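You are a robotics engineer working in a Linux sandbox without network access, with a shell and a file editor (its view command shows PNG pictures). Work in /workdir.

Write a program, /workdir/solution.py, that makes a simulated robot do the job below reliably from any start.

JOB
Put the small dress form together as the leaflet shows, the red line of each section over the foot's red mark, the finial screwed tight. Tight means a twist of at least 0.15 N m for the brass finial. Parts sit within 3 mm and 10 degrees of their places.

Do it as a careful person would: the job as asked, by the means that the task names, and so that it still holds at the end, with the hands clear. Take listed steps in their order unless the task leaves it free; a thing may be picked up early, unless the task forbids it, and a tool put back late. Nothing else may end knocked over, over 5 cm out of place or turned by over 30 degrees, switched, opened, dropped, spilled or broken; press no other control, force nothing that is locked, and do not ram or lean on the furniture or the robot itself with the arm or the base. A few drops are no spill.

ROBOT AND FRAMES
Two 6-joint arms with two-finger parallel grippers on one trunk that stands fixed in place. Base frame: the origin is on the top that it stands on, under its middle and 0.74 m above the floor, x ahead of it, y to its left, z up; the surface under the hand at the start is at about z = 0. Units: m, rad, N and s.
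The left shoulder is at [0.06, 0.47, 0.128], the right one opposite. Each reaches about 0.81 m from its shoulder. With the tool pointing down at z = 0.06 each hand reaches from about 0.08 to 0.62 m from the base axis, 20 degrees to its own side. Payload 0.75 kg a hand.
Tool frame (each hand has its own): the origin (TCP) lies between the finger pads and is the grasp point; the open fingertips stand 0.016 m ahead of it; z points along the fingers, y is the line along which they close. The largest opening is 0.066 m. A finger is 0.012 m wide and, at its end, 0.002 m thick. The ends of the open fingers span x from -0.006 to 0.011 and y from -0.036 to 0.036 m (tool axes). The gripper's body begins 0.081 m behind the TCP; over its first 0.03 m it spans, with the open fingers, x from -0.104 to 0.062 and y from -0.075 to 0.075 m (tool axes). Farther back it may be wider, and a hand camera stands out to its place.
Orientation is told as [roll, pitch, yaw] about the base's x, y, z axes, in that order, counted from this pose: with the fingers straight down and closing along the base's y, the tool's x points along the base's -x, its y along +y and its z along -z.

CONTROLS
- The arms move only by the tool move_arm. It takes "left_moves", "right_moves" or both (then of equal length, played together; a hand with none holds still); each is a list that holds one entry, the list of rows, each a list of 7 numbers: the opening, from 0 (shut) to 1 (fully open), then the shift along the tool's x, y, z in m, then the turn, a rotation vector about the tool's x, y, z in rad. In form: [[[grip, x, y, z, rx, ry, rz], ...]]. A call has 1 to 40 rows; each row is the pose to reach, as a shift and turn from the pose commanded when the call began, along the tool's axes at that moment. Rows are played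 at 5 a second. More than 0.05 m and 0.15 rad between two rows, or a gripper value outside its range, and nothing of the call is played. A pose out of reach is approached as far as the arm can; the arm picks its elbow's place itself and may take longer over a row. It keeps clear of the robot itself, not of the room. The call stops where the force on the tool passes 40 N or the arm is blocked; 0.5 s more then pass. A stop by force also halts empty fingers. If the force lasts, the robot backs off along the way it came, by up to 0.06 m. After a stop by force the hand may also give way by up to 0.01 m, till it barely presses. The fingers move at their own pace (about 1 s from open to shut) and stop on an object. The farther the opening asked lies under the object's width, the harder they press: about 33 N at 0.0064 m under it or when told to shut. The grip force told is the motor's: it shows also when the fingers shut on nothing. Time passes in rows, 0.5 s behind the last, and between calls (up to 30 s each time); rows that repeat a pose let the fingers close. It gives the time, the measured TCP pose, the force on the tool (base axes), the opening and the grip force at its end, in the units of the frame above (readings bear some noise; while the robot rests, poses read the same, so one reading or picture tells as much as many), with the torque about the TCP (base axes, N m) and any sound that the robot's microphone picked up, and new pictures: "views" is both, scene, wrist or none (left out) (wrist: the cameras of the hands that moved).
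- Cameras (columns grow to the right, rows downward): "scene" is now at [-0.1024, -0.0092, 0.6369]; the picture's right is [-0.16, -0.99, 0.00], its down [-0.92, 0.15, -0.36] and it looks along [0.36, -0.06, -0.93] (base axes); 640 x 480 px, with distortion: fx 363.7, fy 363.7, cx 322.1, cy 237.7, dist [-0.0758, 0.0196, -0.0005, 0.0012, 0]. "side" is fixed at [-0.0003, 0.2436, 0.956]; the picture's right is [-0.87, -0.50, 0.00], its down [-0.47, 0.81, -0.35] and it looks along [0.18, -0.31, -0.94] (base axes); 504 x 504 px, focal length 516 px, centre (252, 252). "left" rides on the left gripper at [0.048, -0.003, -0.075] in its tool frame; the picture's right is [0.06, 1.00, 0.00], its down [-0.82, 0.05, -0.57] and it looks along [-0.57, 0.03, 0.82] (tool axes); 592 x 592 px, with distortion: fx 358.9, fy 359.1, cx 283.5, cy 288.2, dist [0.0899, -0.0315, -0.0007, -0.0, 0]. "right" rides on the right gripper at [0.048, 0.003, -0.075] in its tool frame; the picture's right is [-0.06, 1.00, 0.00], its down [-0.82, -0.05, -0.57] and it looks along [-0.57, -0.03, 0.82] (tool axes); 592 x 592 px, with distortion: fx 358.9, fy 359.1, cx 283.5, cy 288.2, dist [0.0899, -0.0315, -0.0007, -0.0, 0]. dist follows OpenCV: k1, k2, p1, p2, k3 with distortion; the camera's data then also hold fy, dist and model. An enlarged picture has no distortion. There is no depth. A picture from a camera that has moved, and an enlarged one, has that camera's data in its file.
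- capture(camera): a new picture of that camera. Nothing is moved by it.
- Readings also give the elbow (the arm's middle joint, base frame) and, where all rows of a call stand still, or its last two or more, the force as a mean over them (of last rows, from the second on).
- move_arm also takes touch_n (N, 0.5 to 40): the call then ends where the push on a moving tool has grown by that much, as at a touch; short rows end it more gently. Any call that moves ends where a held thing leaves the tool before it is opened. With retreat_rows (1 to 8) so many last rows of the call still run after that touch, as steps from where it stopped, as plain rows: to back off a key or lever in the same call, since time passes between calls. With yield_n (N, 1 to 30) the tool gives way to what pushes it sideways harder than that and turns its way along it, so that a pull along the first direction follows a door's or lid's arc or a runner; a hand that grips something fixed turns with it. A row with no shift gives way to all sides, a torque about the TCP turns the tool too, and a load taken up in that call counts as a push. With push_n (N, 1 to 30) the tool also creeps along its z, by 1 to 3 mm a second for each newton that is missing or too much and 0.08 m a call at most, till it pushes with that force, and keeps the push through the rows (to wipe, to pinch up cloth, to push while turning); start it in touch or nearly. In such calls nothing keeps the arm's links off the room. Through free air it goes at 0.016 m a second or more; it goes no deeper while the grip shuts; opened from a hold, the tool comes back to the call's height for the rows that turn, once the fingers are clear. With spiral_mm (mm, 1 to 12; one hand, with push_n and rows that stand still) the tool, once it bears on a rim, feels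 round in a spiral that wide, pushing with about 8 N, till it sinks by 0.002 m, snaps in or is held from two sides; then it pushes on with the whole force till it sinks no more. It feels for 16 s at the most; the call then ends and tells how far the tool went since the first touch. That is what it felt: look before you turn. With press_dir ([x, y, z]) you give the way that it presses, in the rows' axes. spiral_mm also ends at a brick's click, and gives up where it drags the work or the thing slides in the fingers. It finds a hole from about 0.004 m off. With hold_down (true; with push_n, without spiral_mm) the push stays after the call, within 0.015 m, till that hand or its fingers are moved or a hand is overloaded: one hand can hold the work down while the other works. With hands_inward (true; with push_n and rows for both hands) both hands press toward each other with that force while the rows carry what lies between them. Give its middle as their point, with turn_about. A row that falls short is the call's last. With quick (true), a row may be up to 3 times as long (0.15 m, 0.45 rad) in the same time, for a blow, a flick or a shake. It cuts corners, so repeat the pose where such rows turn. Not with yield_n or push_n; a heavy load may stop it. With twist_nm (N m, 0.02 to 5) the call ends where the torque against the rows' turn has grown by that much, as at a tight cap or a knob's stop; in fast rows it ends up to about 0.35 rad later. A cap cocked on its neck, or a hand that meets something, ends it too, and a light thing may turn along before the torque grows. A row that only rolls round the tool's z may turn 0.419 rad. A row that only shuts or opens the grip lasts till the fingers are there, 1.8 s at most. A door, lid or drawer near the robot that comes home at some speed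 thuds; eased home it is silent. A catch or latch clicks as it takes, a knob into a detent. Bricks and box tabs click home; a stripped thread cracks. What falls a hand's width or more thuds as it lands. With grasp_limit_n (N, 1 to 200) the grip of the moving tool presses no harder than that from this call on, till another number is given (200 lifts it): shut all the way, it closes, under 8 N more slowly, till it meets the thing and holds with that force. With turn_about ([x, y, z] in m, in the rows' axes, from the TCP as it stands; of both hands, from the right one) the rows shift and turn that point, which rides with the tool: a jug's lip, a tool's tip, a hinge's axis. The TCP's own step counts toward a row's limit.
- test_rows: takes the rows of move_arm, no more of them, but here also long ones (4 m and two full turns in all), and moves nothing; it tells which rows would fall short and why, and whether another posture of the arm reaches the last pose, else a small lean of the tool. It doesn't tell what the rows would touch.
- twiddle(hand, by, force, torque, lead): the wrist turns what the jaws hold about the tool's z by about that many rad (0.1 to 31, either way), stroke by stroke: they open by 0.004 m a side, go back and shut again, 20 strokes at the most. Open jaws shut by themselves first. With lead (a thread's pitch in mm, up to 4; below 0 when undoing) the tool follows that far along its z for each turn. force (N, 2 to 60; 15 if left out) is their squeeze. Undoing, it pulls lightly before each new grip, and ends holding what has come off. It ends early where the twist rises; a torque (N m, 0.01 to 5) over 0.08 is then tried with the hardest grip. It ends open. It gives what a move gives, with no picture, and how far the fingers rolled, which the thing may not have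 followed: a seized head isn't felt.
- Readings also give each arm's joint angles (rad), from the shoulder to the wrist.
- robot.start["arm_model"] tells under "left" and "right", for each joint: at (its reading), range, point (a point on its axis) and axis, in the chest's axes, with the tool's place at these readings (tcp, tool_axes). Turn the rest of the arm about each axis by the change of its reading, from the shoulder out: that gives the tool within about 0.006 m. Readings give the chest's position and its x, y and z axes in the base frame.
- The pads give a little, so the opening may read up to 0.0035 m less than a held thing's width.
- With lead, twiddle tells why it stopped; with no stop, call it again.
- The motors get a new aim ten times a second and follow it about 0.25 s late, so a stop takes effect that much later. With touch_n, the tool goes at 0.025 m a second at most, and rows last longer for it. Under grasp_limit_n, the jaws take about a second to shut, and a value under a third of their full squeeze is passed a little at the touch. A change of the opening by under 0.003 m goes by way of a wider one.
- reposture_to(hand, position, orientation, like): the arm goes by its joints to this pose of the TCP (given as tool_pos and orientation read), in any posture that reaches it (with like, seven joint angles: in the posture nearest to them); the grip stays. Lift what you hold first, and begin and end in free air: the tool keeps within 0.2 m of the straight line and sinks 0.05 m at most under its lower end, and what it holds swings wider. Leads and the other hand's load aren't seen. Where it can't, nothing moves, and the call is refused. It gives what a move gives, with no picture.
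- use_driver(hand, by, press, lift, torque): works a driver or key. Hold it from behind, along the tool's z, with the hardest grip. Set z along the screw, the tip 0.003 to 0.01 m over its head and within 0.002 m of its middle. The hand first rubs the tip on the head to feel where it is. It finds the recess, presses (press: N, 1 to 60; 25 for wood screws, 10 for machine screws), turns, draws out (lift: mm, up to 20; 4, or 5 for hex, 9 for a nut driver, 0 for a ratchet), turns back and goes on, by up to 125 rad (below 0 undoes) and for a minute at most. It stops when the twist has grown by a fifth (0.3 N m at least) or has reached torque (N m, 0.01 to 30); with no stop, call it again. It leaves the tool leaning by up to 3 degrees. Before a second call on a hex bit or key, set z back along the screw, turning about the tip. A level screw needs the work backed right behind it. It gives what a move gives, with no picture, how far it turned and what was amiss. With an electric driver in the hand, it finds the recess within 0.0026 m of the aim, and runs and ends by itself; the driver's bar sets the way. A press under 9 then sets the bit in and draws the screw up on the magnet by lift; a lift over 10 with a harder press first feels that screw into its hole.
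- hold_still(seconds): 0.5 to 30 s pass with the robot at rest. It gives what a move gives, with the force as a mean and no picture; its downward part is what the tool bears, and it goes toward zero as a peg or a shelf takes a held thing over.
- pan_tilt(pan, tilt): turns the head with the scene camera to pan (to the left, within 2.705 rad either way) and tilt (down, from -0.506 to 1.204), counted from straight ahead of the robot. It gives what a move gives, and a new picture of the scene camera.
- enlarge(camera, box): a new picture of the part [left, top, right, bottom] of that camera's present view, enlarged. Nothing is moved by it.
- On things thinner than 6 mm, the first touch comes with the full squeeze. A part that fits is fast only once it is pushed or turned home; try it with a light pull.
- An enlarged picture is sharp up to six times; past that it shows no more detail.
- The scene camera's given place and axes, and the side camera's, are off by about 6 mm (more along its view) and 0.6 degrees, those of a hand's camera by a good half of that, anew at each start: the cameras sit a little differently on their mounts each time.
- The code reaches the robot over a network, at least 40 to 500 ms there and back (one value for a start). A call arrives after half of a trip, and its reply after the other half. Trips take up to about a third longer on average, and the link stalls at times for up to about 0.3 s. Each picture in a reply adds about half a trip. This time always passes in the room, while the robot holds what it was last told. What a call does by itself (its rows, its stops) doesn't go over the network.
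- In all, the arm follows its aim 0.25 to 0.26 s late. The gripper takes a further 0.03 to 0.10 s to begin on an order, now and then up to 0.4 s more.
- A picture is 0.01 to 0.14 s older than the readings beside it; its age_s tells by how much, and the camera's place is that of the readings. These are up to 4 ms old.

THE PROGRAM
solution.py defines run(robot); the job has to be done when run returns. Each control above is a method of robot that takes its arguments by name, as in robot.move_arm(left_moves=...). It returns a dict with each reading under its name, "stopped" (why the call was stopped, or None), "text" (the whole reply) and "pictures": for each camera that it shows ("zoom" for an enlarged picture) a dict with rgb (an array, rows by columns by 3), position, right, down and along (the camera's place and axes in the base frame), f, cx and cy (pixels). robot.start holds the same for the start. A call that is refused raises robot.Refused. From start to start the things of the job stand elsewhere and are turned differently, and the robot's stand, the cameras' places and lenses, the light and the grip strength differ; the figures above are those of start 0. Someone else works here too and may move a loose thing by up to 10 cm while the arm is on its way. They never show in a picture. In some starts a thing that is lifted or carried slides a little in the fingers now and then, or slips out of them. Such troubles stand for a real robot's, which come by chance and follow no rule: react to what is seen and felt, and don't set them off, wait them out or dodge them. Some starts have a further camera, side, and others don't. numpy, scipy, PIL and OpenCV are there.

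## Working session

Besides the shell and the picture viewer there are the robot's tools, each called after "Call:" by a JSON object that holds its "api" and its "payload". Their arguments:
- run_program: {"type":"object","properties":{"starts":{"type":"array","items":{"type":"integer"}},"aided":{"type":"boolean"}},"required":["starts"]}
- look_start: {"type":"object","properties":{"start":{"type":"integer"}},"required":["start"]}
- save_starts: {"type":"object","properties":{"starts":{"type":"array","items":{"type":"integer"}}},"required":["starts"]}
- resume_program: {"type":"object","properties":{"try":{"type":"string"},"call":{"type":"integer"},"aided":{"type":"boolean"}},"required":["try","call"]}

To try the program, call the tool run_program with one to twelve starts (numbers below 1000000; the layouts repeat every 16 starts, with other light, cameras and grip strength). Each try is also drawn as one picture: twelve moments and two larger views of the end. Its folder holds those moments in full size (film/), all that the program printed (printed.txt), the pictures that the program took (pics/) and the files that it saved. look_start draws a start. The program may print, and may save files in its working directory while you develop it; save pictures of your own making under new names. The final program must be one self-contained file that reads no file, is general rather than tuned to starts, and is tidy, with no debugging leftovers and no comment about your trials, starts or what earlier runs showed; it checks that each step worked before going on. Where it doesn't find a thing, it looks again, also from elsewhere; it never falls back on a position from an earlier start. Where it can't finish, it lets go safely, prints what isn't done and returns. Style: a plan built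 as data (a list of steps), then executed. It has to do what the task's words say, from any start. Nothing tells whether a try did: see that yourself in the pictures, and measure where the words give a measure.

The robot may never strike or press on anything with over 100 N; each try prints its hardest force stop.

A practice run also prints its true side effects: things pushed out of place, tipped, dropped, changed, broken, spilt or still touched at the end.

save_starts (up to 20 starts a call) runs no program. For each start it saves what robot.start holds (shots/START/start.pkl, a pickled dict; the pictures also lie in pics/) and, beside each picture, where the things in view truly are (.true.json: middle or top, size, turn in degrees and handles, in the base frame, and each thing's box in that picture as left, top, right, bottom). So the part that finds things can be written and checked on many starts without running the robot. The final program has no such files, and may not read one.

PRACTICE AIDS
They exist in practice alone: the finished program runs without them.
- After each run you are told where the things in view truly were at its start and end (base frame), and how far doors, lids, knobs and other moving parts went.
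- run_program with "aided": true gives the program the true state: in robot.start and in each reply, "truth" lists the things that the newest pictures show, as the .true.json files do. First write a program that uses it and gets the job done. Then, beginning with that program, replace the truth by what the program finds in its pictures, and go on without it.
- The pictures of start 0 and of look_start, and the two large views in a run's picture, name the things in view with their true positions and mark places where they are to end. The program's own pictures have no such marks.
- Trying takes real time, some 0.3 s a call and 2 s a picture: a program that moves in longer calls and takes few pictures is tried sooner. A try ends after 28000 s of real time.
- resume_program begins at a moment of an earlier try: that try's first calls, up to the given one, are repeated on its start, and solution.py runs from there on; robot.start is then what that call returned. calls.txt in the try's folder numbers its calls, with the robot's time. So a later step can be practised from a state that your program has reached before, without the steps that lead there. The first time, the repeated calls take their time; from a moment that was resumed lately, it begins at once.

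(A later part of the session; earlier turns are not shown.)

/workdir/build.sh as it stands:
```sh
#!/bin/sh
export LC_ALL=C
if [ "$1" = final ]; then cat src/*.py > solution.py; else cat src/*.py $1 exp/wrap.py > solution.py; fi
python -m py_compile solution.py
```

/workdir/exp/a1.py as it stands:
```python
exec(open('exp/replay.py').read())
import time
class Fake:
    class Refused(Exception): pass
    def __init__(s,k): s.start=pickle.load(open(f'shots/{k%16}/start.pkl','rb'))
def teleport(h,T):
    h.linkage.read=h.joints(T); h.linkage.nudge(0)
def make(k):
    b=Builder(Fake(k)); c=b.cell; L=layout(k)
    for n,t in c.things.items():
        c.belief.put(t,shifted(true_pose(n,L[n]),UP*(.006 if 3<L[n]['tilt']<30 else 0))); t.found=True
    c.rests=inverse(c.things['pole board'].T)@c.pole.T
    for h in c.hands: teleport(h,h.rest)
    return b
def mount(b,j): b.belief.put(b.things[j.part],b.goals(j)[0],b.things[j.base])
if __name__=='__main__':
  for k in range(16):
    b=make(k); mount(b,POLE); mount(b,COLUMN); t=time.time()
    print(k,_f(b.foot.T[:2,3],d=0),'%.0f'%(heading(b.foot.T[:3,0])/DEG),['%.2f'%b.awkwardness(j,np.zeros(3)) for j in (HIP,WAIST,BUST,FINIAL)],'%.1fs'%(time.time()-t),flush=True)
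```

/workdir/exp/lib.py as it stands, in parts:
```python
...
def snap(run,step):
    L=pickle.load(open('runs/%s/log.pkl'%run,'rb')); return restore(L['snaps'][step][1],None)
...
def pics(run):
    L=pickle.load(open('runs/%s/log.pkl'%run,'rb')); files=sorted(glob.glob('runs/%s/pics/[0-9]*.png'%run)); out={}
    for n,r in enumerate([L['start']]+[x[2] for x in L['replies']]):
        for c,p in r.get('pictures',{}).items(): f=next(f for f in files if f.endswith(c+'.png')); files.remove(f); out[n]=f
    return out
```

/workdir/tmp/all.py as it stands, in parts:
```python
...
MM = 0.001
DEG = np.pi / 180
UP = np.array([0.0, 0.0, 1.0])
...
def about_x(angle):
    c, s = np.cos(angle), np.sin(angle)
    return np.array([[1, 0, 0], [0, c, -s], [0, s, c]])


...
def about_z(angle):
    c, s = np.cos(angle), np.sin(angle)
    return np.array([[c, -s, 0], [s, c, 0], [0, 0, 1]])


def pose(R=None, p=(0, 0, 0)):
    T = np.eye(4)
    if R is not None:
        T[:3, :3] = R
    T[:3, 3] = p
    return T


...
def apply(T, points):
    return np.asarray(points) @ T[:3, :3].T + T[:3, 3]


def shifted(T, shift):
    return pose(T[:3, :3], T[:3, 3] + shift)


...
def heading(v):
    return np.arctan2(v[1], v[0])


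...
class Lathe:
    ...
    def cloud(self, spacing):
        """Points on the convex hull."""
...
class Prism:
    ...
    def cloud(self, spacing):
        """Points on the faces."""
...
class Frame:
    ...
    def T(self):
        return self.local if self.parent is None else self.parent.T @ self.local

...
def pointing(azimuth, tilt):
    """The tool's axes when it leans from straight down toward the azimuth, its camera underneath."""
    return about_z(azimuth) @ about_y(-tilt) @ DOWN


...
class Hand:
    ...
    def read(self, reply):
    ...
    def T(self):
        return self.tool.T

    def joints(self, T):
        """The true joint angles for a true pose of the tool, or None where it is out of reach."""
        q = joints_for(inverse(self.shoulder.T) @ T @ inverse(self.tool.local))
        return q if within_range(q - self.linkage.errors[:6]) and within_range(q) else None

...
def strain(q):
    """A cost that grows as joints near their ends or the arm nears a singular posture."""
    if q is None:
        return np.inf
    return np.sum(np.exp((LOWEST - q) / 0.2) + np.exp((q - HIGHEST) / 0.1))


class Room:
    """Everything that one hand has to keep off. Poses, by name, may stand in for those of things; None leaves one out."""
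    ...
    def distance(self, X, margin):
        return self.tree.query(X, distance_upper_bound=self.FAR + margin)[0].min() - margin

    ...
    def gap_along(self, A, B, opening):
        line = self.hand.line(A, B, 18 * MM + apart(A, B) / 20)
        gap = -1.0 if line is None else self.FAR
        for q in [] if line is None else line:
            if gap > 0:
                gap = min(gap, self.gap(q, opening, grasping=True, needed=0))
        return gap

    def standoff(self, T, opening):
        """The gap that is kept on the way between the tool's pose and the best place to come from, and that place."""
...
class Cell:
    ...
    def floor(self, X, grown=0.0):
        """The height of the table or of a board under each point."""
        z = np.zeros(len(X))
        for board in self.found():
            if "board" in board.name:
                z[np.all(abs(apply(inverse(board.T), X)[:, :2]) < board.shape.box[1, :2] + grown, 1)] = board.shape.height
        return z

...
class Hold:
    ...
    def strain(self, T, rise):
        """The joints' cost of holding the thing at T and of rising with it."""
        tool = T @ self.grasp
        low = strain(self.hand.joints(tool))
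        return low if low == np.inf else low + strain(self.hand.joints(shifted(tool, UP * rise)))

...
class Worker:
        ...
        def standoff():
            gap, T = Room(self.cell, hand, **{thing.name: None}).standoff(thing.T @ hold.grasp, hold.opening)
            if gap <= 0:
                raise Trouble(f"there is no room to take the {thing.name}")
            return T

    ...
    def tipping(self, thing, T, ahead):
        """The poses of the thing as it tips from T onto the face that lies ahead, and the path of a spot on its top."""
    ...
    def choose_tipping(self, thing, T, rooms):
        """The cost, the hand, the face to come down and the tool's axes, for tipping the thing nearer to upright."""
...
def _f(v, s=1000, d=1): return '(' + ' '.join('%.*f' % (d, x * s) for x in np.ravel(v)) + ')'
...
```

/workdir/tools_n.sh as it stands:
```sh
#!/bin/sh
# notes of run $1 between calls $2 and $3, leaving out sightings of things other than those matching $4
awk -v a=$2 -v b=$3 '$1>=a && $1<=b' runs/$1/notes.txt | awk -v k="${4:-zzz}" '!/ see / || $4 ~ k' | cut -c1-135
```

```bash
cd /workdir && export LC_ALL=C OMP_NUM_THREADS=1 && ./build.sh && cat > exp/p2.py <<'E'
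exec(open("exp/lib.py").read())
b=snap('019_start60',8); t=b.things['bust']; rng=np.random.default_rng(0); out=[]
rooms={h:Room(b.cell,h,bust=None) for h in b.hands}; t0=time.time()
for k in range(60):
    tl=rng.choice([-89,-100,95,180]) if 0 else None
    yaw=rng.uniform(0,6.3); tl=rng.choice([-89,-100,95,180])
    R=about_z(yaw)@about_x(tl*DEG); T=pose(R,np.r_[rng.uniform(-.01,.35),rng.uniform(-.1,.35),0]-R@t.shape.middle)
    X=apply(T,t.shape.cloud); T=shifted(T,-UP*(X[:,2]-b.cell.floor(X)).min()); X=apply(T,t.shape.cloud)
    if rooms[b.hands[0]].distance(X,0)<.002: continue
    c,h,a,_=b.choose_tipping(t,T,rooms)
    if h is None:
        for ahead in [-UP] if T[2, 2] > -0.7 else [np.array([0, side, 0]) for side in (-1, 1)]:
            poses,path,way=b.tipping(t,T,ahead)
            swept = np.vstack([apply(passed, t.shape.cloud[::20]) for passed in poses[3::3]])
            best=[]
            for hand, lean, aside, roll in itertools.product(b.hands, (25, 40), (0, 20, -20), (90, -90)):
                R = about_z(heading(-way)) @ about_x(aside * DEG) @ pointing(0, lean * DEG) @ about_z(roll * DEG)
                tools = [pose(R, tip - R[:, 2] * 16 * MM) for tip in path[[0, 5, -2, -1]]]
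                cost = max(strain(hand.joints(tool)) for tool in tools)
                best.append(cost)
            print(_f(apply(T,t.shape.middle)[:2],d=0),tl,'way %.0f'%(heading(way)/DEG),'xmin %.0f'%(swept[:,0].min()*1000),'dist %.0f'%(rooms[b.hands[0]].distance(swept,0)*1000),'reach',sum(np.isfinite(best)), 'min %.1f'%min(best))
E
python exp/p2.py
```

```text
(142 -87) -89 way 18 xmin 119 dist 0 reach 18 min 0.0
(156 241) 95 way 89 xmin 111 dist inf reach 6 min 0.1
(325 -82) 95 way -75 xmin 284 dist 1 reach 7 min 0.0
(14 279) -89 way -115 xmin -52 dist inf reach 14 min 0.0
(145 335) 95 way 114 xmin 77 dist 0 reach 2 min 0.5
(189 264) -89 way 122 xmin 119 dist inf reach 6 min 0.4
(139 268) -100 way 112 xmin 73 dist 11 reach 4 min 0.8
(330 -43) 180 way -171 xmin 245 dist 1 reach 12 min 0.0
(330 -43) 180 way 9 xmin 323 dist 27 reach 0 min inf
(342 249) -100 way 65 xmin 301 dist 1 reach 11 min 0.0
(179 136) 95 way -61 xmin 141 dist inf reach 17 min 0.1
(170 235) 95 way 116 xmin 101 dist inf reach 7 min 0.3
```

```bash
cd /workdir && export LC_ALL=C OMP_NUM_THREADS=1 && cat exp/kin.py && (timeout 550 python exp/kin.py 0 8 > tmp/kin_a.txt 2>&1 & timeout 550 python exp/kin.py 8 16 > tmp/kin_b.txt 2>&1; wait) ; cut -c1-260 tmp/kin_a.txt tmp/kin_b.txt
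```

```text
# planner on the true layouts, without a robot
exec(open('exp/a1.py').read().split("if __name__")[0])
def desc(h): return '%s%d/%d'%(h.hand.side[0],np.round(np.degrees(np.arccos(-h.grasp[2,2]))*np.sign(-h.grasp[2,0]+1e-9)),round(h.shakiness/.8))
def dry(b,joints=(POLE,COLUMN,HIP,WAIST,BUST,NECK,PLATE,FINIAL)):
    out=[]
    def push(t,g):
        hand,first,shift=b.choose_push(t,g); out.append('PUSH-%s-%s(%d,%d)@%d'%(t.name,hand.side[0],*shift[:2]*1000,wrap(heading(first[:3,2])-heading(shift))/DEG)); t.local=shifted(t.local,shift)
    def pick(hold,t,lift):
        out.append(desc(hold)); hold.hand.held=t
    def set_down(hand,T): out.append('>(%d,%d)'%tuple(T[:2,3]*1000)); b.belief.put(hand.held,T); hand.held=None
    b.push,b.pick,b.set_down=push,pick,set_down; b.withdraw=b.locate=lambda *a:None
    for j in joints:
        t0=time.time(); out.append('| '+j.part[:3])
        try: b.fetch(j).held=None
        except Trouble as e: out.append('X:'+str(e))
        mount(b,j)
        if time.time()-t0>6: out.append('%.0fs'%(time.time()-t0))
    return ' '.join(out)
if __name__=='__main__':
  for k in range(int(sys.argv[1]),int(sys.argv[2])): print(k,dry(make(k)),flush=True)
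0 | pol r62/0 | col r56/0 | hip PUSH-foot-l(-3,-14)@45 l0/0 >(360,20) r0/0 >(359,-180) r56/0 43s | wai r45/0 | bus l30/0 | nec l30/0 | pla l30/0 | fin r-15/0 >(80,-179) r0/0 7s
1 | pol r68/0 | col r56/0 | hip l56/0 | wai l45/0 | bus PUSH-bust-l(-36,-20)@-44 l-30/0 >(142,196) l45/0 26s | nec r30/0 | pla l45/0 | fin r0/0
2 | pol r68/0 | col r56/0 | hip l56/0 | wai l-15/0 >(260,259) l56/0 | bus l30/0 | nec r45/0 | pla l15/0 | fin PUSH-foot-r(-20,36)@0 l0/0 9s
3 | pol r68/0 | col r56/0 | hip l0/0 >(300,80) r56/0 | wai l45/0 | bus r56/0 | nec r30/0 | pla l15/0 | fin PUSH-foot-r(-29,29)@0 r-15/0 >(300,20) l0/0 14s
4 | pol r68/0 | col r56/0 | hip l-15/0 >(140,199) r56/0 | wai l-45/0 >(99,219) l45/0 | bus l45/0 | nec r30/0 | pla l30/0 | fin PUSH-foot-l(-10,-10)@0 r-30/0 >(120,-179) r0/0 16s
5 | pol r68/0 | col r56/0 | hip l0/0 >(340,60) r56/0 | wai l-15/0 >(80,240) l45/0 | bus l30/0 | nec r15/0 | pla l-30/0 | fin l15/0 >(320,-39) r0/0
6 | pol r68/0 | col r56/0 | hip PUSH-foot-r(21,36)@0 l-15/0 >(220,279) l56/0 36s | wai l-30/0 >(239,280) l56/0 | bus l45/0 | nec l30/0 | pla l15/0 | fin r0/0 >(320,0) l0/0
7 | pol r68/0 | col r56/0 | hip l-15/0 >(199,260) l56/0 | wai l0/0 >(240,199) l56/0 | bus r45/0 | nec l30/0 | pla l15/0 | fin PUSH-foot-r(-20,36)@0 l0/0 8s
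8 | pol r-50/1 >(277,-288) r68/0 | col l56/1 9s | hip PUSH-hip-l(77,-20)@45 l-15/0 >(338,320) l56/0 33s | wai l45/0 | bus l45/0 | nec l30/0 | pla r15/0 | fin r0/0
9 | pol r68/0 | col l56/0 | hip l-15/0 >(379,320) l56/0 | wai r45/0 | bus l30/0 | nec r30/0 | pla l15/0 | fin PUSH-foot-r(-20,36)@0 r-30/2 >(320,0) l0/0 14s
10 | pol r68/0 | col r56/0 7s | hip l-15/0 >(159,180) r56/0 | wai l-15/0 >(80,180) r56/0 | bus l-15/0 >(123,222) r56/0 | nec r15/0 | pla r30/0 | fin PUSH-foot-l(-21,-36)@0 r0/0 9s
11 | pol r62/0 | col r56/0 | hip l56/0 | wai l15/0 >(320,59) l56/0 | bus l30/0 | nec r15/0 | pla l30/0 | fin PUSH-foot-l(-29,-29)@0 r-15/0 >(180,-219) r0/0 14s
12 | pol r62/0 | col r56/0 | hip l-15/0 >(381,120) r56/0 | wai l-15/0 >(219,140) r56/0 | bus l-15/0 >(197,163) r45/0 | nec r30/0 | pla r15/0 | fin PUSH-foot-l(-21,-36)@0 r0/0 9s
13 | pol r68/0 | col r56/0 | hip l56/0 | wai l15/0 >(100,180) l56/0 | bus l0/0 >(217,243) l56/0 | nec r30/0 | pla l-30/2 >(80,220) l15/0 | fin PUSH-foot-l(-20,-11)@0 l-15/0 >(280,0) r0/0 14s
14 | pol r62/0 | col r56/0 | hip l-15/0 >(358,300) l56/0 | wai r45/0 | bus l45/0 | nec r30/0 | pla l30/0 | fin PUSH-foot-l(-29,-29)@0 r0/0 8s
15 | pol r62/0 | col r56/0 | hip l56/0 | wai l-15/0 >(80,179) l56/0 | bus l45/0 | nec r30/0 | pla l15/0 | fin PUSH-foot-r(-16,28)@0 l0/0 8s
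```

Call:
{"api": "run_program", "payload": {"starts": [53,37,61,52], "aided": true}}

```text
start 53: the program ran to its end; ended at 1226 s after 376 calls; force stops 0; side effects: none; picture: runs/020_start53/film.png
truly, at the start (base frame, m): iron foot middle [0.139, -0.035, 0.02], turned 104.0 degrees; square pole middle [0.195, -0.315, 0.028], turned 84.0 degrees; wooden column middle [0.175, -0.216, 0.026], turned -84.0 degrees; hip section middle [0.288, 0.21, 0.033], turned -113.0 degrees; waist section middle [0.05, 0.207, 0.029], turned -132.0 degrees; bust section middle [0.19, 0.118, 0.035], turned -23.0 degrees; neck piece middle [0.25, -0.106, 0.01], turned 94.0 degrees; neck plate middle [-0.002, 0.343, 0.005], turned 77.0 degrees; brass finial middle [0.108, 0.118, 0.023], turned 95.0 degrees; pole board middle [0.203, -0.255, 0.011], turned -96.0 degrees; dress form leaflet middle [0.554, -0.198, 0.133], turned -92.0 degrees; section board middle [0.164, 0.206, 0.004], turned -94.0 degrees; yellow t-shirt middle [0.372, -0.494, 0.009], its own corners (two of the hem, then the upper outer ends) [[0.438, -0.373, 0.002], [0.431, -0.375, 0.016], [0.509, -0.475, 0.009], [0.518, -0.485, 0.01]], the middle of its top edge [0.276, -0.397, 0.023], 32% lying open; pink scarf middle [0.395, 0.458, 0.018], its own corners [[0.434, 0.433, 0.001], [0.495, 0.54, 0.001], [0.3, 0.551, 0.001], [0.266, 0.391, 0.001]], 37% lying open
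truly, at the end (base frame, m): iron foot middle [0.139, -0.035, 0.02], turned 104.0 degrees; square pole middle [0.139, -0.035, 0.146], turned -166.0 degrees; wooden column middle [0.14, -0.035, 0.062], turned 104.0 degrees; hip section middle [0.137, -0.035, 0.105], turned 104.0 degrees; waist section middle [0.14, -0.035, 0.151], turned 104.0 degrees; bust section middle [0.087, 0.056, 0.027], turned -41.0 degrees; neck piece middle [0.25, -0.106, 0.01], turned 94.0 degrees; neck plate middle [-0.002, 0.343, 0.005], turned 77.0 degrees; brass finial middle [0.092, 0.12, 0.023], turned 54.0 degrees; pink scarf middle [0.395, 0.458, 0.018], its own corners [[0.434, 0.433, 0.001], [0.495, 0.54, 0.001], [0.3, 0.551, 0.001], [0.266, 0.391, 0.001]], 37% lying open; yellow t-shirt middle [0.372, -0.494, 0.009], its own corners (two of the hem, then the upper outer ends) [[0.438, -0.373, 0.002], [0.431, -0.375, 0.016], [0.509, -0.475, 0.009], [0.518, -0.485, 0.01]], the middle of its top edge [0.276, -0.397, 0.023], 32% lying open; pole board middle [0.203, -0.255, 0.011], turned -96.0 degrees; dress form leaflet middle [0.554, -0.198, 0.133], turned -92.0 degrees; section board middle [0.164, 0.206, 0.004], turned -94.0 degrees
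Trying to slide on the bust section: the bust doesn't stand up.
Trying to slide on the bust section: the bust isn't where it was.
Trying to slide on the bust section: the bust isn't where it was.
Trying to slide on the bust section: the bust isn't where it was.
Trying to slide on the bust section: the bust can't be pushed to a better place.
Trying to slide on the bust section: the bust can't be pushed to a better place.
Trying to slide on the bust section: the bust can't be pushed to a better place.
Trying to slide on the bust section: the bust can't be pushed to a better place.
Trying to slide on the bust section: the bust can't be pushed to a better place.
Trying to slide on the bust section: the bust can't be pushed to a better place.
Trying to slide on the bust section: the bust can't be pushed to a better place.
Trying to slide on the bust section: the bust can't be pushed to a better place.
Not done: slide on the bust section; slide on the neck piece; slide on the neck plate; screw the finial on.
calls 376 real 1832s cpu 495s troubles 12

start 37: the program ran to its end; ended at 1408 s after 413 calls; force stops 0; side effects: none; picture: runs/020_start37/film.png
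truly, at the start (base frame, m): iron foot middle [0.139, -0.035, 0.02], turned 104.0 degrees; square pole middle [0.195, -0.315, 0.028], turned 84.0 degrees; wooden column middle [0.175, -0.216, 0.026], turned -84.0 degrees; hip section middle [0.288, 0.21, 0.033], turned -113.0 degrees; waist section middle [0.05, 0.207, 0.029], turned -132.0 degrees; bust section middle [0.19, 0.118, 0.035], turned -23.0 degrees; neck piece middle [0.25, -0.106, 0.01], turned 94.0 degrees; neck plate middle [-0.002, 0.343, 0.005], turned 77.0 degrees; brass finial middle [0.108, 0.118, 0.023], turned 95.0 degrees; pole board middle [0.203, -0.255, 0.011], turned -96.0 degrees; dress form leaflet middle [0.554, -0.198, 0.133], turned -92.0 degrees; section board middle [0.164, 0.206, 0.004], turned -94.0 degrees; yellow t-shirt middle [0.372, -0.494, 0.009], its own corners (two of the hem, then the upper outer ends) [[0.438, -0.373, 0.002], [0.431, -0.375, 0.016], [0.509, -0.475, 0.009], [0.518, -0.485, 0.01]], the middle of its top edge [0.276, -0.397, 0.023], 32% lying open; pink scarf middle [0.395, 0.458, 0.018], its own corners [[0.434, 0.433, 0.001], [0.495, 0.54, 0.001], [0.3, 0.551, 0.001], [0.266, 0.391, 0.001]], 37% lying open
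truly, at the end (base frame, m): iron foot middle [0.139, -0.035, 0.02], turned 104.0 degrees; square pole middle [0.139, -0.034, 0.146], turned -166.0 degrees; wooden column middle [0.139, -0.034, 0.062], turned 103.0 degrees; hip section middle [0.138, -0.035, 0.105], turned 104.0 degrees; waist section middle [0.14, -0.034, 0.151], turned 104.0 degrees; bust section middle [0.092, 0.056, 0.027], turned -42.0 degrees; neck piece middle [0.25, -0.106, 0.01], turned 94.0 degrees; neck plate middle [-0.002, 0.343, 0.005], turned 77.0 degrees; brass finial middle [0.071, 0.121, 0.023], turned 23.0 degrees; pink scarf middle [0.395, 0.458, 0.018], its own corners [[0.434, 0.433, 0.001], [0.495, 0.54, 0.001], [0.3, 0.551, 0.001], [0.266, 0.391, 0.001]], 37% lying open; yellow t-shirt middle [0.372, -0.494, 0.009], its own corners (two of the hem, then the upper outer ends) [[0.438, -0.373, 0.002], [0.431, -0.375, 0.016], [0.509, -0.475, 0.009], [0.518, -0.485, 0.01]], the middle of its top edge [0.276, -0.397, 0.023], 32% lying open; pole board middle [0.203, -0.255, 0.011], turned -96.0 degrees; dress form leaflet middle [0.554, -0.198, 0.133], turned -92.0 degrees; section board middle [0.164, 0.206, 0.004], turned -94.0 degrees
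Trying to slide on the hip section: the fingers closed to 45 mm on the hip.
Trying to slide on the bust section: the bust doesn't stand up.
Trying to slide on the bust section: the bust doesn't stand up.
Trying to slide on the bust section: the bust can't be pushed to a better place.
Trying to slide on the bust section: the bust can't be pushed to a better place.
Trying to slide on the bust section: the bust can't be pushed to a better place.
Trying to slide on the bust section: the bust can't be pushed to a better place.
Trying to slide on the bust section: the bust can't be pushed to a better place.
Trying to slide on the bust section: the bust can't be pushed to a better place.
Trying to slide on the bust section: the bust can't be pushed to a better place.
Trying to slide on the bust section: the bust can't be pushed to a better place.
Trying to slide on the bust section: the bust can't be pushed to a better place.
Trying to slide on the bust section: the bust can't be pushed to a better place.
Not done: slide on the bust section; slide on the neck piece; slide on the neck plate; screw the finial on.
calls 413 real 2035s cpu 507s troubles 13

start 61: the program ran to its end; ended at 1181 s after 318 calls; force stops 0; side effects: none; picture: runs/020_start61/film.png
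truly, at the start (base frame, m): iron foot middle [0.142, -0.014, 0.02], turned 26.0 degrees; square pole middle [0.202, -0.316, 0.028], turned 100.0 degrees; wooden column middle [0.334, -0.108, 0.018], turned 44.0 degrees; hip section middle [0.192, 0.313, 0.033], turned 5.0 degrees; waist section middle [0.104, 0.119, 0.028], turned 89.0 degrees; bust section middle [0.3, 0.065, 0.036], turned -110.0 degrees; neck piece middle [0.126, -0.228, 0.018], turned -91.0 degrees; neck plate middle [0.048, 0.348, 0.005], turned 96.0 degrees; brass finial middle [0.226, 0.094, 0.015], turned 169.0 degrees; dress form leaflet middle [0.48, -0.084, 0.133], turned -93.0 degrees; pole board middle [0.193, -0.257, 0.011], turned -80.0 degrees; section board middle [0.158, 0.22, 0.004], turned -90.0 degrees; yellow t-shirt middle [0.372, -0.494, 0.009], its own corners (two of the hem, then the upper outer ends) [[0.438, -0.373, 0.002], [0.431, -0.375, 0.016], [0.509, -0.475, 0.009], [0.518, -0.485, 0.01]], the middle of its top edge [0.276, -0.397, 0.023], 32% lying open; pink scarf middle [0.395, 0.458, 0.018], its own corners [[0.434, 0.433, 0.001], [0.495, 0.54, 0.001], [0.3, 0.551, 0.001], [0.266, 0.391, 0.001]], 37% lying open
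truly, at the end (base frame, m): iron foot middle [0.142, -0.014, 0.02], turned 26.0 degrees; square pole middle [0.142, -0.015, 0.146], turned -154.0 degrees; wooden column middle [0.143, -0.015, 0.062], turned -154.0 degrees; hip section middle [0.142, -0.014, 0.105], turned 26.0 degrees; waist section middle [0.143, -0.015, 0.151], turned 28.0 degrees; bust section middle [0.144, -0.018, 0.208], turned 28.0 degrees; neck piece middle [0.143, -0.014, 0.253], turned -64.0 degrees; neck plate middle [0.059, 0.36, 0.005], turned 98.0 degrees; brass finial middle [0.226, 0.094, 0.015], turned 169.0 degrees; pink scarf middle [0.395, 0.458, 0.018], its own corners [[0.434, 0.433, 0.001], [0.495, 0.54, 0.001], [0.3, 0.551, 0.001], [0.266, 0.391, 0.001]], 37% lying open; yellow t-shirt middle [0.372, -0.494, 0.009], its own corners (two of the hem, then the upper outer ends) [[0.438, -0.373, 0.002], [0.431, -0.375, 0.016], [0.509, -0.475, 0.009], [0.518, -0.485, 0.01]], the middle of its top edge [0.276, -0.397, 0.023], 32% lying open; pole board middle [0.193, -0.257, 0.011], turned -80.0 degrees; section board middle [0.158, 0.22, 0.004], turned -90.0 degrees
Trying to slide on the waist section: the left hand was stopped in row 10 (left hand): the held thing left the tool; the commanded pose is now the measured one.
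Trying to slide on the bust section: the bust isn't where it was.
Trying to slide on the neck plate: the plate can't be pushed to a better place.
Trying to slide on the neck plate: the plate can't be pushed to a better place.
Trying to slide on the neck plate: the plate can't be pushed to a better place.
Trying to slide on the neck plate: the plate can't be pushed to a better place.
Trying to slide on the neck plate: the plate can't be pushed to a better place.
Trying to slide on the neck plate: the plate can't be pushed to a better place.
Trying to slide on the neck plate: the plate can't be pushed to a better place.
Trying to slide on the neck plate: the plate can't be pushed to a better place.
Trying to slide on the neck plate: the plate can't be pushed to a better place.
Trying to slide on the neck plate: the plate can't be pushed to a better place.
Trying to slide on the neck plate: the plate can't be pushed to a better place.
Trying to slide on the neck plate: the plate can't be pushed to a better place.
Not done: slide on the neck plate; screw the finial on.
calls 318 real 1801s cpu 524s troubles 14

start 52: the program ran to its end; ended at 1041 s after 465 calls; force stops 1, the hardest at 43 N; side effects: none; picture: runs/020_start52/film.png
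truly, at the start (base frame, m): iron foot middle [0.166, -0.035, 0.02], turned 97.0 degrees; square pole middle [0.134, -0.283, 0.028], turned 82.0 degrees; wooden column middle [0.177, -0.193, 0.026], turned -134.0 degrees; hip section middle [0.226, 0.153, 0.033], turned 172.0 degrees; waist section middle [0.078, 0.308, 0.029], turned 23.0 degrees; bust section middle [0.263, 0.263, 0.044], turned 116.0 degrees; neck piece middle [0.316, 0.064, 0.01], turned -3.0 degrees; neck plate middle [-0.019, 0.313, 0.005], turned 168.0 degrees; brass finial middle [0.119, -0.14, 0.023], turned -7.0 degrees; section board middle [0.162, 0.228, 0.004], turned -94.0 degrees; dress form leaflet middle [0.546, -0.133, 0.133], turned -108.0 degrees; pole board middle [0.144, -0.224, 0.011], turned -98.0 degrees; pink scarf middle [0.395, 0.458, 0.018], its own corners [[0.434, 0.433, 0.001], [0.495, 0.54, 0.001], [0.3, 0.551, 0.001], [0.266, 0.391, 0.001]], 37% lying open; yellow t-shirt middle [0.372, -0.494, 0.009], its own corners (two of the hem, then the upper outer ends) [[0.438, -0.373, 0.002], [0.431, -0.375, 0.016], [0.509, -0.475, 0.009], [0.518, -0.485, 0.01]], the middle of its top edge [0.276, -0.397, 0.023], 32% lying open
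truly, at the end (base frame, m): iron foot middle [0.15, -0.054, 0.02], turned 88.0 degrees; square pole middle [0.15, -0.054, 0.146], turned 178.0 degrees; wooden column middle [0.15, -0.054, 0.062], turned 176.0 degrees; hip section middle [0.148, -0.054, 0.105], turned 86.0 degrees; waist section middle [0.15, -0.054, 0.151], turned 86.0 degrees; bust section middle [0.154, -0.055, 0.207], turned 86.0 degrees; neck piece middle [0.15, -0.055, 0.252], turned 87.0 degrees; neck plate middle [0.15, -0.055, 0.267], turned -93.0 degrees; brass finial middle [0.15, -0.054, 0.286], turned 15.0 degrees; pink scarf middle [0.395, 0.458, 0.018], its own corners [[0.434, 0.433, 0.001], [0.495, 0.54, 0.001], [0.3, 0.551, 0.001], [0.266, 0.391, 0.001]], 37% lying open; yellow t-shirt middle [0.372, -0.494, 0.009], its own corners (two of the hem, then the upper outer ends) [[0.438, -0.373, 0.002], [0.431, -0.375, 0.016], [0.509, -0.475, 0.009], [0.518, -0.485, 0.01]], the middle of its top edge [0.276, -0.397, 0.023], 32% lying open; section board middle [0.163, 0.227, 0.004], turned -94.0 degrees; pole board middle [0.144, -0.224, 0.011], turned -98.0 degrees; dress form leaflet middle [0.546, -0.133, 0.133], turned -108.0 degrees
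Trying to slide on the hip section: the hip isn't seen in the fingers.
Trying to screw the finial on: the right hand was stopped in row 1 (right hand): the held thing left the tool; the commanded pose is now the measured one.
Trying to screw the finial on: there is no room to take the finial.
The dress form is put together.
calls 465 real 1490s cpu 151s troubles 4
```

```bash
cd /workdir && grep -n "FIT bust" runs/020_start53/notes.txt | head -2; n=$(grep "FIT bust" runs/020_start53/notes.txt | head -1 | awk '{print $1}'); ./tools_n.sh 020_start53 $n $((n+75)) bust | head -150
```

```text
443:194 FIT bust 637s
623:275 FIT bust 1025s
194   height waist (0.2 -0.3 0.7)(-0.1 0.2 0.2)
194 FIT bust 637s
194 CHECK_TABLE 637s
196    see scene bust True 0.89 n123 d0.3 (0.0 -0.0 -0.0)(0.0 0.0 -0.0)
196 FETCH bust 640s
196 BRING_WITHIN_REACH bust 640s
196   awkward bust 0.19
196 STAND_UP bust 640s
196 TIP bust 640s
196 MAKE_ROOM bust  641s
196 PUSH bust  641s
196 CHOOSE_PUSH bust  641s
196   push left (142.6 134.0 27.7) (0.6 -0.4 -0.7) (77.3 -20.7 0.0)
197   grip left 0.0 -> 0.0
198   move left 2 to (111 157 67) err (0.6 0.3 0.6)(0.1 -0.0 0.0) F (0 1 -0)
199    see hand bust True 0.80 n235 d0.9 (-0.1 0.0 0.3)(-0.1 0.0 -0.0)
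200   move left 1 to (144 135 27) err (0.9 1.4 -0.6)(0.3 -0.2 0.1) F (-0 0 -0)
201   move left 1 to (227 110 28) err (-0.4 -0.8 0.3)(-0.2 0.0 -0.1) F (1 -0 -1)
202   move left 1 to (228 111 29) err (0.3 -0.5 0.8)(-0.2 -0.0 0.2) F (-0 1 0)
203   move left 1 to (200 128 57) err (0.4 -0.2 -0.2)(-0.1 0.1 -0.2) F (0 -0 -1)
204    see hand bust False 0.12 n170 d5.1 (25.3 1.2 1.1)(-0.3 0.2 1.0)
206   move left 3 to (330 470 278) err (-0.3 -0.3 0.2)(-0.1 0.0 -0.0) F (0 0 -0)
207   grip left 66.0 -> 66.0
208    see scene bust False 0.19 n280 d5.0 first 0.10 (-33.5 -25.2 -0.0)(-0.0 -0.0 32.1)
208 CHECK_TABLE 742s
216    cand bust 0.97
216   find bust True (247 73 28) tilt 88
217   move left 1 to (255 48 158) err (-1.1 0.3 0.1)(-0.1 0.2 -0.2) F (1 -1 1)
218    cast (5.32 0.00 0.02)
218    see hand bust True 0.97 n170 d2.1 (0.0 -0.1 0.2)(0.2 -0.3 -0.1)
219   move left 1 to (330 469 279) err (-0.1 -0.7 0.8)(0.1 -0.2 0.2) F (-0 0 1)
219 TIP bust 771s
219 MAKE_ROOM bust  771s
219 PUSH bust  771s
219 CHOOSE_PUSH bust  771s
219   push right (292.4 27.7 20.6) (-0.5 0.5 -0.7) (-10.6 10.6 0.0)
220   grip right 0.0 -> 0.0
221   move right 1 to (320 1 64) err (-0.0 0.4 4.3)(0.3 -0.5 -0.1) F (-3 -2 -0)
222    see hand bust True 0.91 n176 d0.8 (-0.5 -0.5 -0.2)(-0.0 0.3 -0.0)
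223   move right 1 to (293 28 21) err (0.6 0.4 0.6)(-0.1 -0.0 0.3) F (0 -0 -0)
224   move right 1 to (276 43 20) err (0.4 -0.5 -0.5)(-0.3 0.4 -0.4) F (-0 0 1)
225   move right 1 to (277 44 20) err (1.3 -0.8 -0.6)(0.1 -0.1 -0.0) F (-1 -2 0)
226   move right 1 to (299 19 42) err (-1.3 -0.7 -5.4)(-0.5 0.4 0.2) F (1 2 -1)
227    see hand bust True 0.79 n185 d5.0 (-3.1 -4.6 0.1)(0.9 0.5 5.8)
228   move right 1 to (330 -470 278) err (0.1 -0.1 0.6)(-0.1 -0.5 -0.3) F (1 0 0)
229   grip right 66.0 -> 66.0
230    see scene bust True 0.94 n349 d0.6 (0.2 0.7 0.3)(1.1 0.4 -0.2)
230    see scene bust True 0.95 n352 d0.4 (-0.1 0.1 0.2)(0.5 0.2 0.0)
230 CHECK_TABLE 837s
232    see scene bust True 0.88 n118 d0.4 (0.0 -0.0 -0.0)(0.1 0.1 -0.0)
232 TIP bust 840s
232 MAKE_ROOM bust  840s
232 PUSH bust  840s
232 CHOOSE_PUSH bust  840s
232   push left (292.4 79.1 20.5) (-0.7 0.0 -0.7) (-15.0 0.0 0.0)
233   grip left 0.0 -> 0.0
234   move left 1 to (331 78 62) err (-0.3 -0.7 3.1)(-0.2 -0.1 -0.2) F (0 -0 0)
235    see hand bust True 0.72 n252 d0.7 (0.2 0.4 0.4)(0.1 0.2 0.1)
236   move left 1 to (292 80 16) err (-0.7 0.4 -4.3)(0.3 0.4 0.1) F (-1 -1 -1)
237   move left 1 to (292 80 21) err (-0.4 -0.1 0.4)(0.2 0.0 0.1) F (-2 1 -0)
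238   move left 1 to (270 80 19) err (0.8 0.2 -1.3)(0.3 0.0 -0.0) F (0 -0 -0)
239   move left 1 to (269 80 21) err (0.7 0.3 0.5)(0.1 -0.1 0.1) F (-1 1 -0)
240   move left 1 to (303 79 51) err (-0.1 -0.7 2.1)(-0.1 -0.1 0.1) F (-2 1 0)
241    see hand bust True 0.76 n258 d5.0 (4.5 -0.6 -0.2)(-0.1 0.1 3.7)
242   move left 1 to (330 471 279) err (0.1 0.4 1.0)(0.0 -0.1 -0.0) F (-0 -0 1)
243   grip left 66.0 -> 66.0
244    see scene bust True 0.97 n359 d0.7 (-0.5 -0.7 0.0)(-0.0 0.0 -0.1)
244    see scene bust True 0.97 n360 d0.3 (-0.1 -0.1 0.0)(-0.0 0.0 -0.1)
244 CHECK_TABLE 909s
246    see scene bust True 0.89 n115 d0.3 (-0.1 -0.0 -0.0)(0.0 0.0 -0.0)
246 TIP bust 912s
246 MAKE_ROOM bust  913s
246 PUSH bust  913s
246 CHOOSE_PUSH bust  913s
246   push right (280.9 44.7 20.5) (-0.6 0.4 -0.7) (-13.0 7.5 0.0)
247   grip right 0.0 -> 0.0
248   move right 1 to (315 27 64) err (0.3 2.0 4.3)(0.4 -0.3 0.0) F (-2 -3 -0)
249    see hand bust True 0.94 n184 d0.6 (-0.0 -0.3 -0.3)(0.0 0.0 0.0)
250   move right 1 to (282 45 23) err (1.2 0.8 3.1)(0.1 -0.0 -0.1) F (1 1 0)
251   move right 1 to (280 43 17) err (-0.9 -2.0 -3.8)(-0.3 0.1 -0.1) F (-1 -0 -1)
252   move right 1 to (280 43 19) err (-1.0 -1.6 -1.6)(-0.4 0.3 -0.0) F (-0 -1 -0)
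253   move right 1 to (262 56 16) err (0.7 0.2 -3.9)(-0.0 -0.1 0.1) F (2 3 -1)
254   move right 1 to (260 56 17) err (-0.7 -0.2 -3.2)(-0.1 0.2 0.2) F (0 1 -2)
255   move right 1 to (289 38 40) err (0.0 -1.4 -5.1)(-0.5 0.4 -0.0) F (-1 -2 -2)
256    see hand bust True 0.88 n180 d5.0 (2.0 -5.5 0.0)(0.1 -0.0 4.7)
257   move right 1 to (329 -470 278) err (-1.0 0.3 0.2)(0.1 -0.0 0.1) F (0 -1 0)
258   grip right 66.0 -> 66.0
259    see scene bust True 0.96 n363 d0.6 (0.3 0.6 0.1)(0.1 -0.1 -0.3)
259    see scene bust True 0.97 n364 d0.3 (0.0 0.1 0.0)(0.1 -0.1 -0.0)
259 CHECK_TABLE 973s
261    see scene bust True 0.86 n117 d0.3 (0.0 -0.0 -0.0)(0.0 -0.0 0.0)
261 TIP bust 976s
261 MAKE_ROOM bust  976s
261 PUSH bust  976s
261 CHOOSE_PUSH bust  976s
261   push left (271.2 81.0 20.4) (-0.7 0.0 -0.7) (-15.0 0.0 0.0)
262   grip left 0.0 -> 0.0
263   move left 1 to (310 81 62) err (0.2 -0.1 2.7)(-0.2 -0.2 -0.1) F (-2 2 -0)
264    see hand bust True 0.77 n243 d0.5 (0.2 0.4 0.1)(0.1 0.0 0.1)
265   move left 1 to (271 82 17) err (-0.5 0.3 -3.4)(0.3 0.4 0.0) F (-2 1 0)
266   move left 1 to (271 81 20) err (-0.3 0.1 -0.3)(0.2 0.0 0.2) F (-1 1 0)
267   move left 1 to (249 81 20) err (0.5 -0.4 -0.2)(0.0 -0.2 -0.1) F (3 -4 -1)
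268   move left 1 to (248 81 21) err (0.5 -0.5 0.8)(0.0 -0.2 0.0) F (-0 1 -0)
269   move left 1 to (282 81 51) err (0.4 -0.2 1.5)(0.0 -0.1 0.1) F (2 -1 -0)
```

View /workdir/runs/020_start53/film.png

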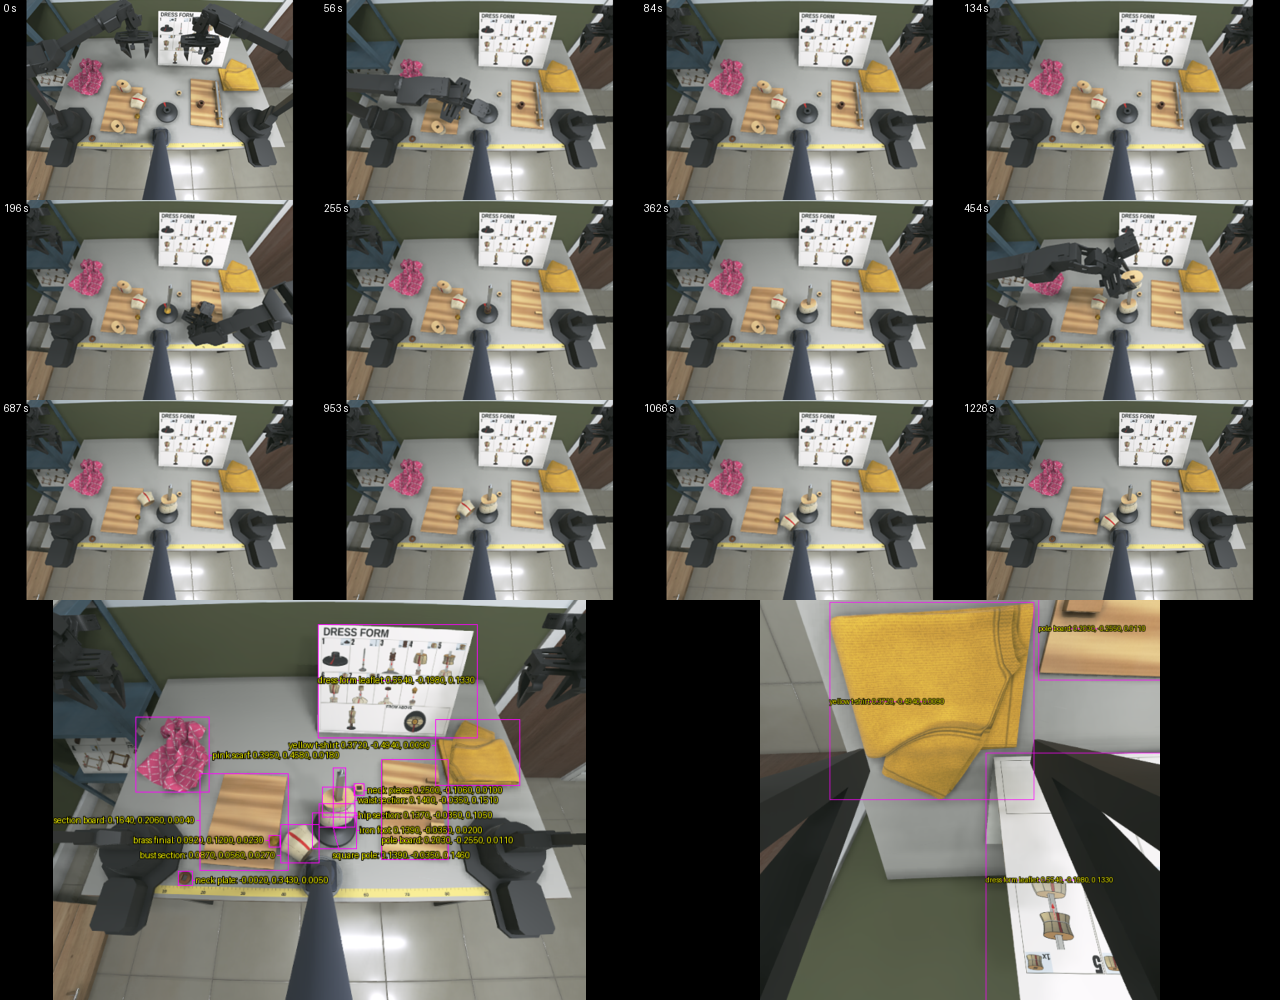

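```bash
cd /workdir && export LC_ALL=C OMP_NUM_THREADS=1 && cat > exp/p3.py <<'E'
exec(open("exp/lib.py").read())
b=snap('020_start53',8); t=b.things['bust']; T=t.T
rooms={h:Room(b.cell,h,bust=None) for h in b.hands}
poses,path,way=b.tipping(t,T,-UP)
print(_f(t.middle),'way',heading(way)/DEG, _f(T[:3,1],1)); print(np.round(path*1000))
swept = np.vstack([apply(passed, t.shape.cloud[::20]) for passed in poses[3::3]])
print(rooms[b.hands[0]].distance(swept,0))
for hand, lean, aside, roll in itertools.product(b.hands, (0,12,25, 40), (0, 20, -20), (90, -90,0,180)):
    R = about_z(heading(-way)) @ about_x(aside * DEG) @ pointing(0, lean * DEG) @ about_z(roll * DEG)
    tools = [pose(R, tip - R[:, 2] * 16 * MM) for tip in path[[0, 5, -2, -1]]]
    cost = max(strain(hand.joints(tool)) for tool in tools)
    if cost<np.inf:
        gap = min(rooms[hand].standoff(tools[0], 0)[0], *(rooms[hand].gap_along(A, B, 0) for A, B in zip(tools, tools[1:])))
        if gap>0: print(hand.side,lean,aside,roll,'%.2f'%cost,'%.0f'%(gap*1000),end=' | ')
E
python exp/p3.py; ./tools_n.sh 020_start61 300 318 plate | head -60; grep -n "plate" runs/020_start61/notes.txt | grep -v " see " | head -30
```

```text
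(196.0 116.0 35.4) way -112.99151871021995 (0.0 0.0 -1.0)
[[186.  92.  65.]
 [186.  92.  56.]
 [182.  83.  52.]
 [179.  75.  47.]
 [175.  67.  45.]
 [172.  60.  41.]
 [169.  53.  36.]
 [167.  48.  31.]
 [165.  43.  25.]
 [163.  39.  18.]
 [163.  37.  10.]
 [158.  26.  22.]]
0.01840020416982047
300    see scene plate True 0.74 n31 d0.4 (-0.0 0.0 -0.0)(0.0 0.0 -0.0)
300 FETCH plate 1221s
300 BRING_WITHIN_REACH plate 1221s
300   awkward plate 0.13
300 STAND_UP plate 1221s
300  choose NONE
300 MAKE_ROOM plate  1232s
300 PUSH plate  1232s
300 CHOOSE_PUSH plate  1232s
300 TROUBLE the plate can't be pushed to a better place
300 RECOVER 1270s
300 FIT plate 1270s
300 CHECK_TABLE 1270s
302    see scene plate True 0.75 n32 d0.4 (-0.0 0.0 -0.0)(0.0 0.0 -0.0)
302 FETCH plate 1293s
302 BRING_WITHIN_REACH plate 1293s
302   awkward plate 0.13
302 STAND_UP plate 1294s
302  choose NONE
302 MAKE_ROOM plate  1300s
302 PUSH plate  1300s
302 CHOOSE_PUSH plate  1300s
302 TROUBLE the plate can't be pushed to a better place
302 RECOVER 1325s
302 FIT plate 1325s
302 CHECK_TABLE 1325s
304    see scene plate True 0.79 n33 d0.4 (-0.0 0.0 -0.0)(0.0 -0.0 0.0)
304 FETCH plate 1352s
304 BRING_WITHIN_REACH plate 1352s
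304   awkward plate 0.13
304 STAND_UP plate 1352s
304  choose NONE
304 MAKE_ROOM plate  1358s
304 PUSH plate  1358s
304 CHOOSE_PUSH plate  1358s
304 TROUBLE the plate can't be pushed to a better place
304 RECOVER 1383s
304 FIT plate 1383s
304 CHECK_TABLE 1383s
306    see scene plate True 0.78 n32 d0.4 (-0.0 0.0 -0.0)(0.0 -0.0 -0.1)
306 FETCH plate 1410s
306 BRING_WITHIN_REACH plate 1410s
306   awkward plate 0.13
306 STAND_UP plate 1410s
306  choose NONE
306 MAKE_ROOM plate  1416s
306 PUSH plate  1416s
306 CHOOSE_PUSH plate  1416s
306 TROUBLE the plate can't be pushed to a better place
306 RECOVER 1440s
306 FIT plate 1440s
306 CHECK_TABLE 1440s
308    see scene plate True 0.73 n33 d0.4 (-0.0 0.0 -0.0)(0.0 -0.0 0.0)
308 FETCH plate 1466s
308 BRING_WITHIN_REACH plate 1466s
308   awkward plate 0.13
308 STAND_UP plate 1466s
308  choose NONE
308 MAKE_ROOM plate  1472s
308 PUSH plate  1472s
18: 12    cand plate 0.81
19: 13   find plate True (48 349 9) tilt 1
630:281 FIT plate 1007s
637:283 FETCH plate 1011s
638:283 BRING_WITHIN_REACH plate 1011s
639:283   awkward plate 0.13
640:283 STAND_UP plate 1011s
642:283 MAKE_ROOM plate  1018s
643:283 PUSH plate  1018s
644:283 CHOOSE_PUSH plate  1018s
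666:296 MAKE_ROOM plate  1097s
667:296 PUSH plate  1097s
668:296 CHOOSE_PUSH plate  1097s
669:296 TROUBLE the plate can't be pushed to a better place
671:296 FIT plate 1127s
678:298 FETCH plate 1153s
679:298 BRING_WITHIN_REACH plate 1153s
680:298   awkward plate 0.13
681:298 STAND_UP plate 1153s
683:298 MAKE_ROOM plate  1159s
684:298 PUSH plate  1159s
685:298 CHOOSE_PUSH plate  1159s
686:298 TROUBLE the plate can't be pushed to a better place
688:298 FIT plate 1192s
695:300 FETCH plate 1221s
696:300 BRING_WITHIN_REACH plate 1221s
697:300   awkward plate 0.13
698:300 STAND_UP plate 1221s
700:300 MAKE_ROOM plate  1232s
701:300 PUSH plate  1232s
```

```bash
cd /workdir && export LC_ALL=C OMP_NUM_THREADS=1 && ./tools_n.sh 020_start61 283 296 plate | head -40; cat exp/m2.py; python - <<'E'
exec(open("exp/lib.py").read())
P=pics('020_start61'); print({k:v.split('/')[-1] for k,v in P.items() if 283<=k<=296})
E
```

```text
283    see scene plate True 0.76 n55 d0.4 (-0.0 0.0 -0.0)(0.0 -0.0 -0.0)
283 FETCH plate 1011s
283 BRING_WITHIN_REACH plate 1011s
283   awkward plate 0.13
283 STAND_UP plate 1011s
283  choose NONE
283 MAKE_ROOM plate  1018s
283 PUSH plate  1018s
283 CHOOSE_PUSH plate  1018s
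283   push left (28.1 323.2 15.7) (0.5 0.5 -0.7) (10.6 10.6 0.0)
284   grip left 0.0 -> 0.0
285   move left 1 to (1 296 55) err (0.4 0.2 0.2)(0.2 -0.0 -0.3) F (-1 -1 -0)
286    see hand plate True 0.79 n120 d0.7 (0.4 0.2 0.2)(0.0 -0.0 -0.2)
287   move left 1 to (28 323 16) err (-0.3 0.1 0.3)(-0.1 0.1 0.2) F (0 1 -0)
288   move left 1 to (45 338 16) err (0.2 -1.4 -0.0)(0.0 0.1 0.1) F (-1 -2 -1)
289   move left 1 to (45 339 16) err (-0.1 -1.1 0.3)(-0.0 0.2 0.1) F (-0 -0 -0)
290   move left 1 to (21 315 44) err (-0.8 -0.3 0.0)(-0.2 0.4 -0.2) F (-0 -0 -1)
291    see hand plate True 0.78 n61 d5.0 (1.2 1.2 -0.2)(-0.0 -0.0 -1.7)
292   move left 1 to (330 470 278) err (0.3 0.3 0.3)(-0.1 -0.0 0.0) F (0 -1 -0)
293   grip left 66.0 -> 66.0
294    see scene plate True 0.82 n149 d0.9 (-0.1 0.0 0.0)(-0.0 0.0 1.9)
294    see scene plate True 0.82 n147 d0.5 (-0.0 -0.0 0.0)(-0.0 0.0 0.6)
294 CHECK_TABLE 1088s
296    see scene plate True 0.75 n32 d0.4 (-0.0 0.0 -0.0)(0.0 0.0 -0.0)
296  choose NONE
296 MAKE_ROOM plate  1097s
296 PUSH plate  1097s
296 CHOOSE_PUSH plate  1097s
296 TROUBLE the plate can't be pushed to a better place
296 RECOVER 1127s
296 FIT plate 1127s
296 CHECK_TABLE 1127s
exec(open("exp/lib.py").read())
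import re
PT=cKDTree(PEDESTAL.cloud)
def report(q,w,base):
    links=link_poses(q); P=[(s,links[l]) for l,s,m in BODY]+[(s,links[3]@pose(None,(0,k*w/2,0))) for k,s in FINGERS.items()]
    X=[apply(T,s.cloud) for s,T in P]; out=[]
    for nm,x in zip('fore wrist body f1 f2'.split(),X[1:]):
        d,i=PT.query(x); k=d.argmin(); out.append('%s-ped %.0f'%(nm,d[k]*1000)+('' if d[k]>.03 else '@'+_f(PEDESTAL.cloud[i[k]],d=0)+_f(apply(inverse(links[3]),x[k]),d=0)))
    for nm,j in (('up',0),('fore',1)):
        out.append('body-%s %.0f'%(nm,cKDTree(X[j]).query(X[3])[0].min()*1000))
    return ' '.join(out)
seen=set()
for f in sorted(glob.glob('runs/*/log.pkl')):
    L=pickle.load(open(f,'rb'))
    if not isinstance(L,dict): continue
    for n,(nm,k,r) in enumerate(L['replies'],1):
        t=r.get('text','')
        for m in re.finditer(r'(left|right) hand out of reach[^\n]*',t):
            side=m[1]; key=(f,tuple(np.round(np.array(r[side+'_tool_pos'])/.02)))
            if key in seen: continue
            seen.add(key)
            base=pose(None,[0.06,.47 if side=='left' else -.47,.128]); T=pose(Rotation.from_euler('xyz',r[side+'_orientation']).as_matrix()@DOWN,r[side+'_tool_pos'])
            q=joints_for(inverse(base)@T); print(f[5:-8],n,side,_f(T[:3,3],d=0),_f(q,1,2),m[0].split('(')[-1][:90]); print('     ',report(q,r[side+'_grip_width'],base))
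{283: '328_zoom.png', 286: '332_left.png', 291: '337_left.png', 294: '340_zoom.png', 295: '341_zoom.png', 296: '342_zoom.png'}
```

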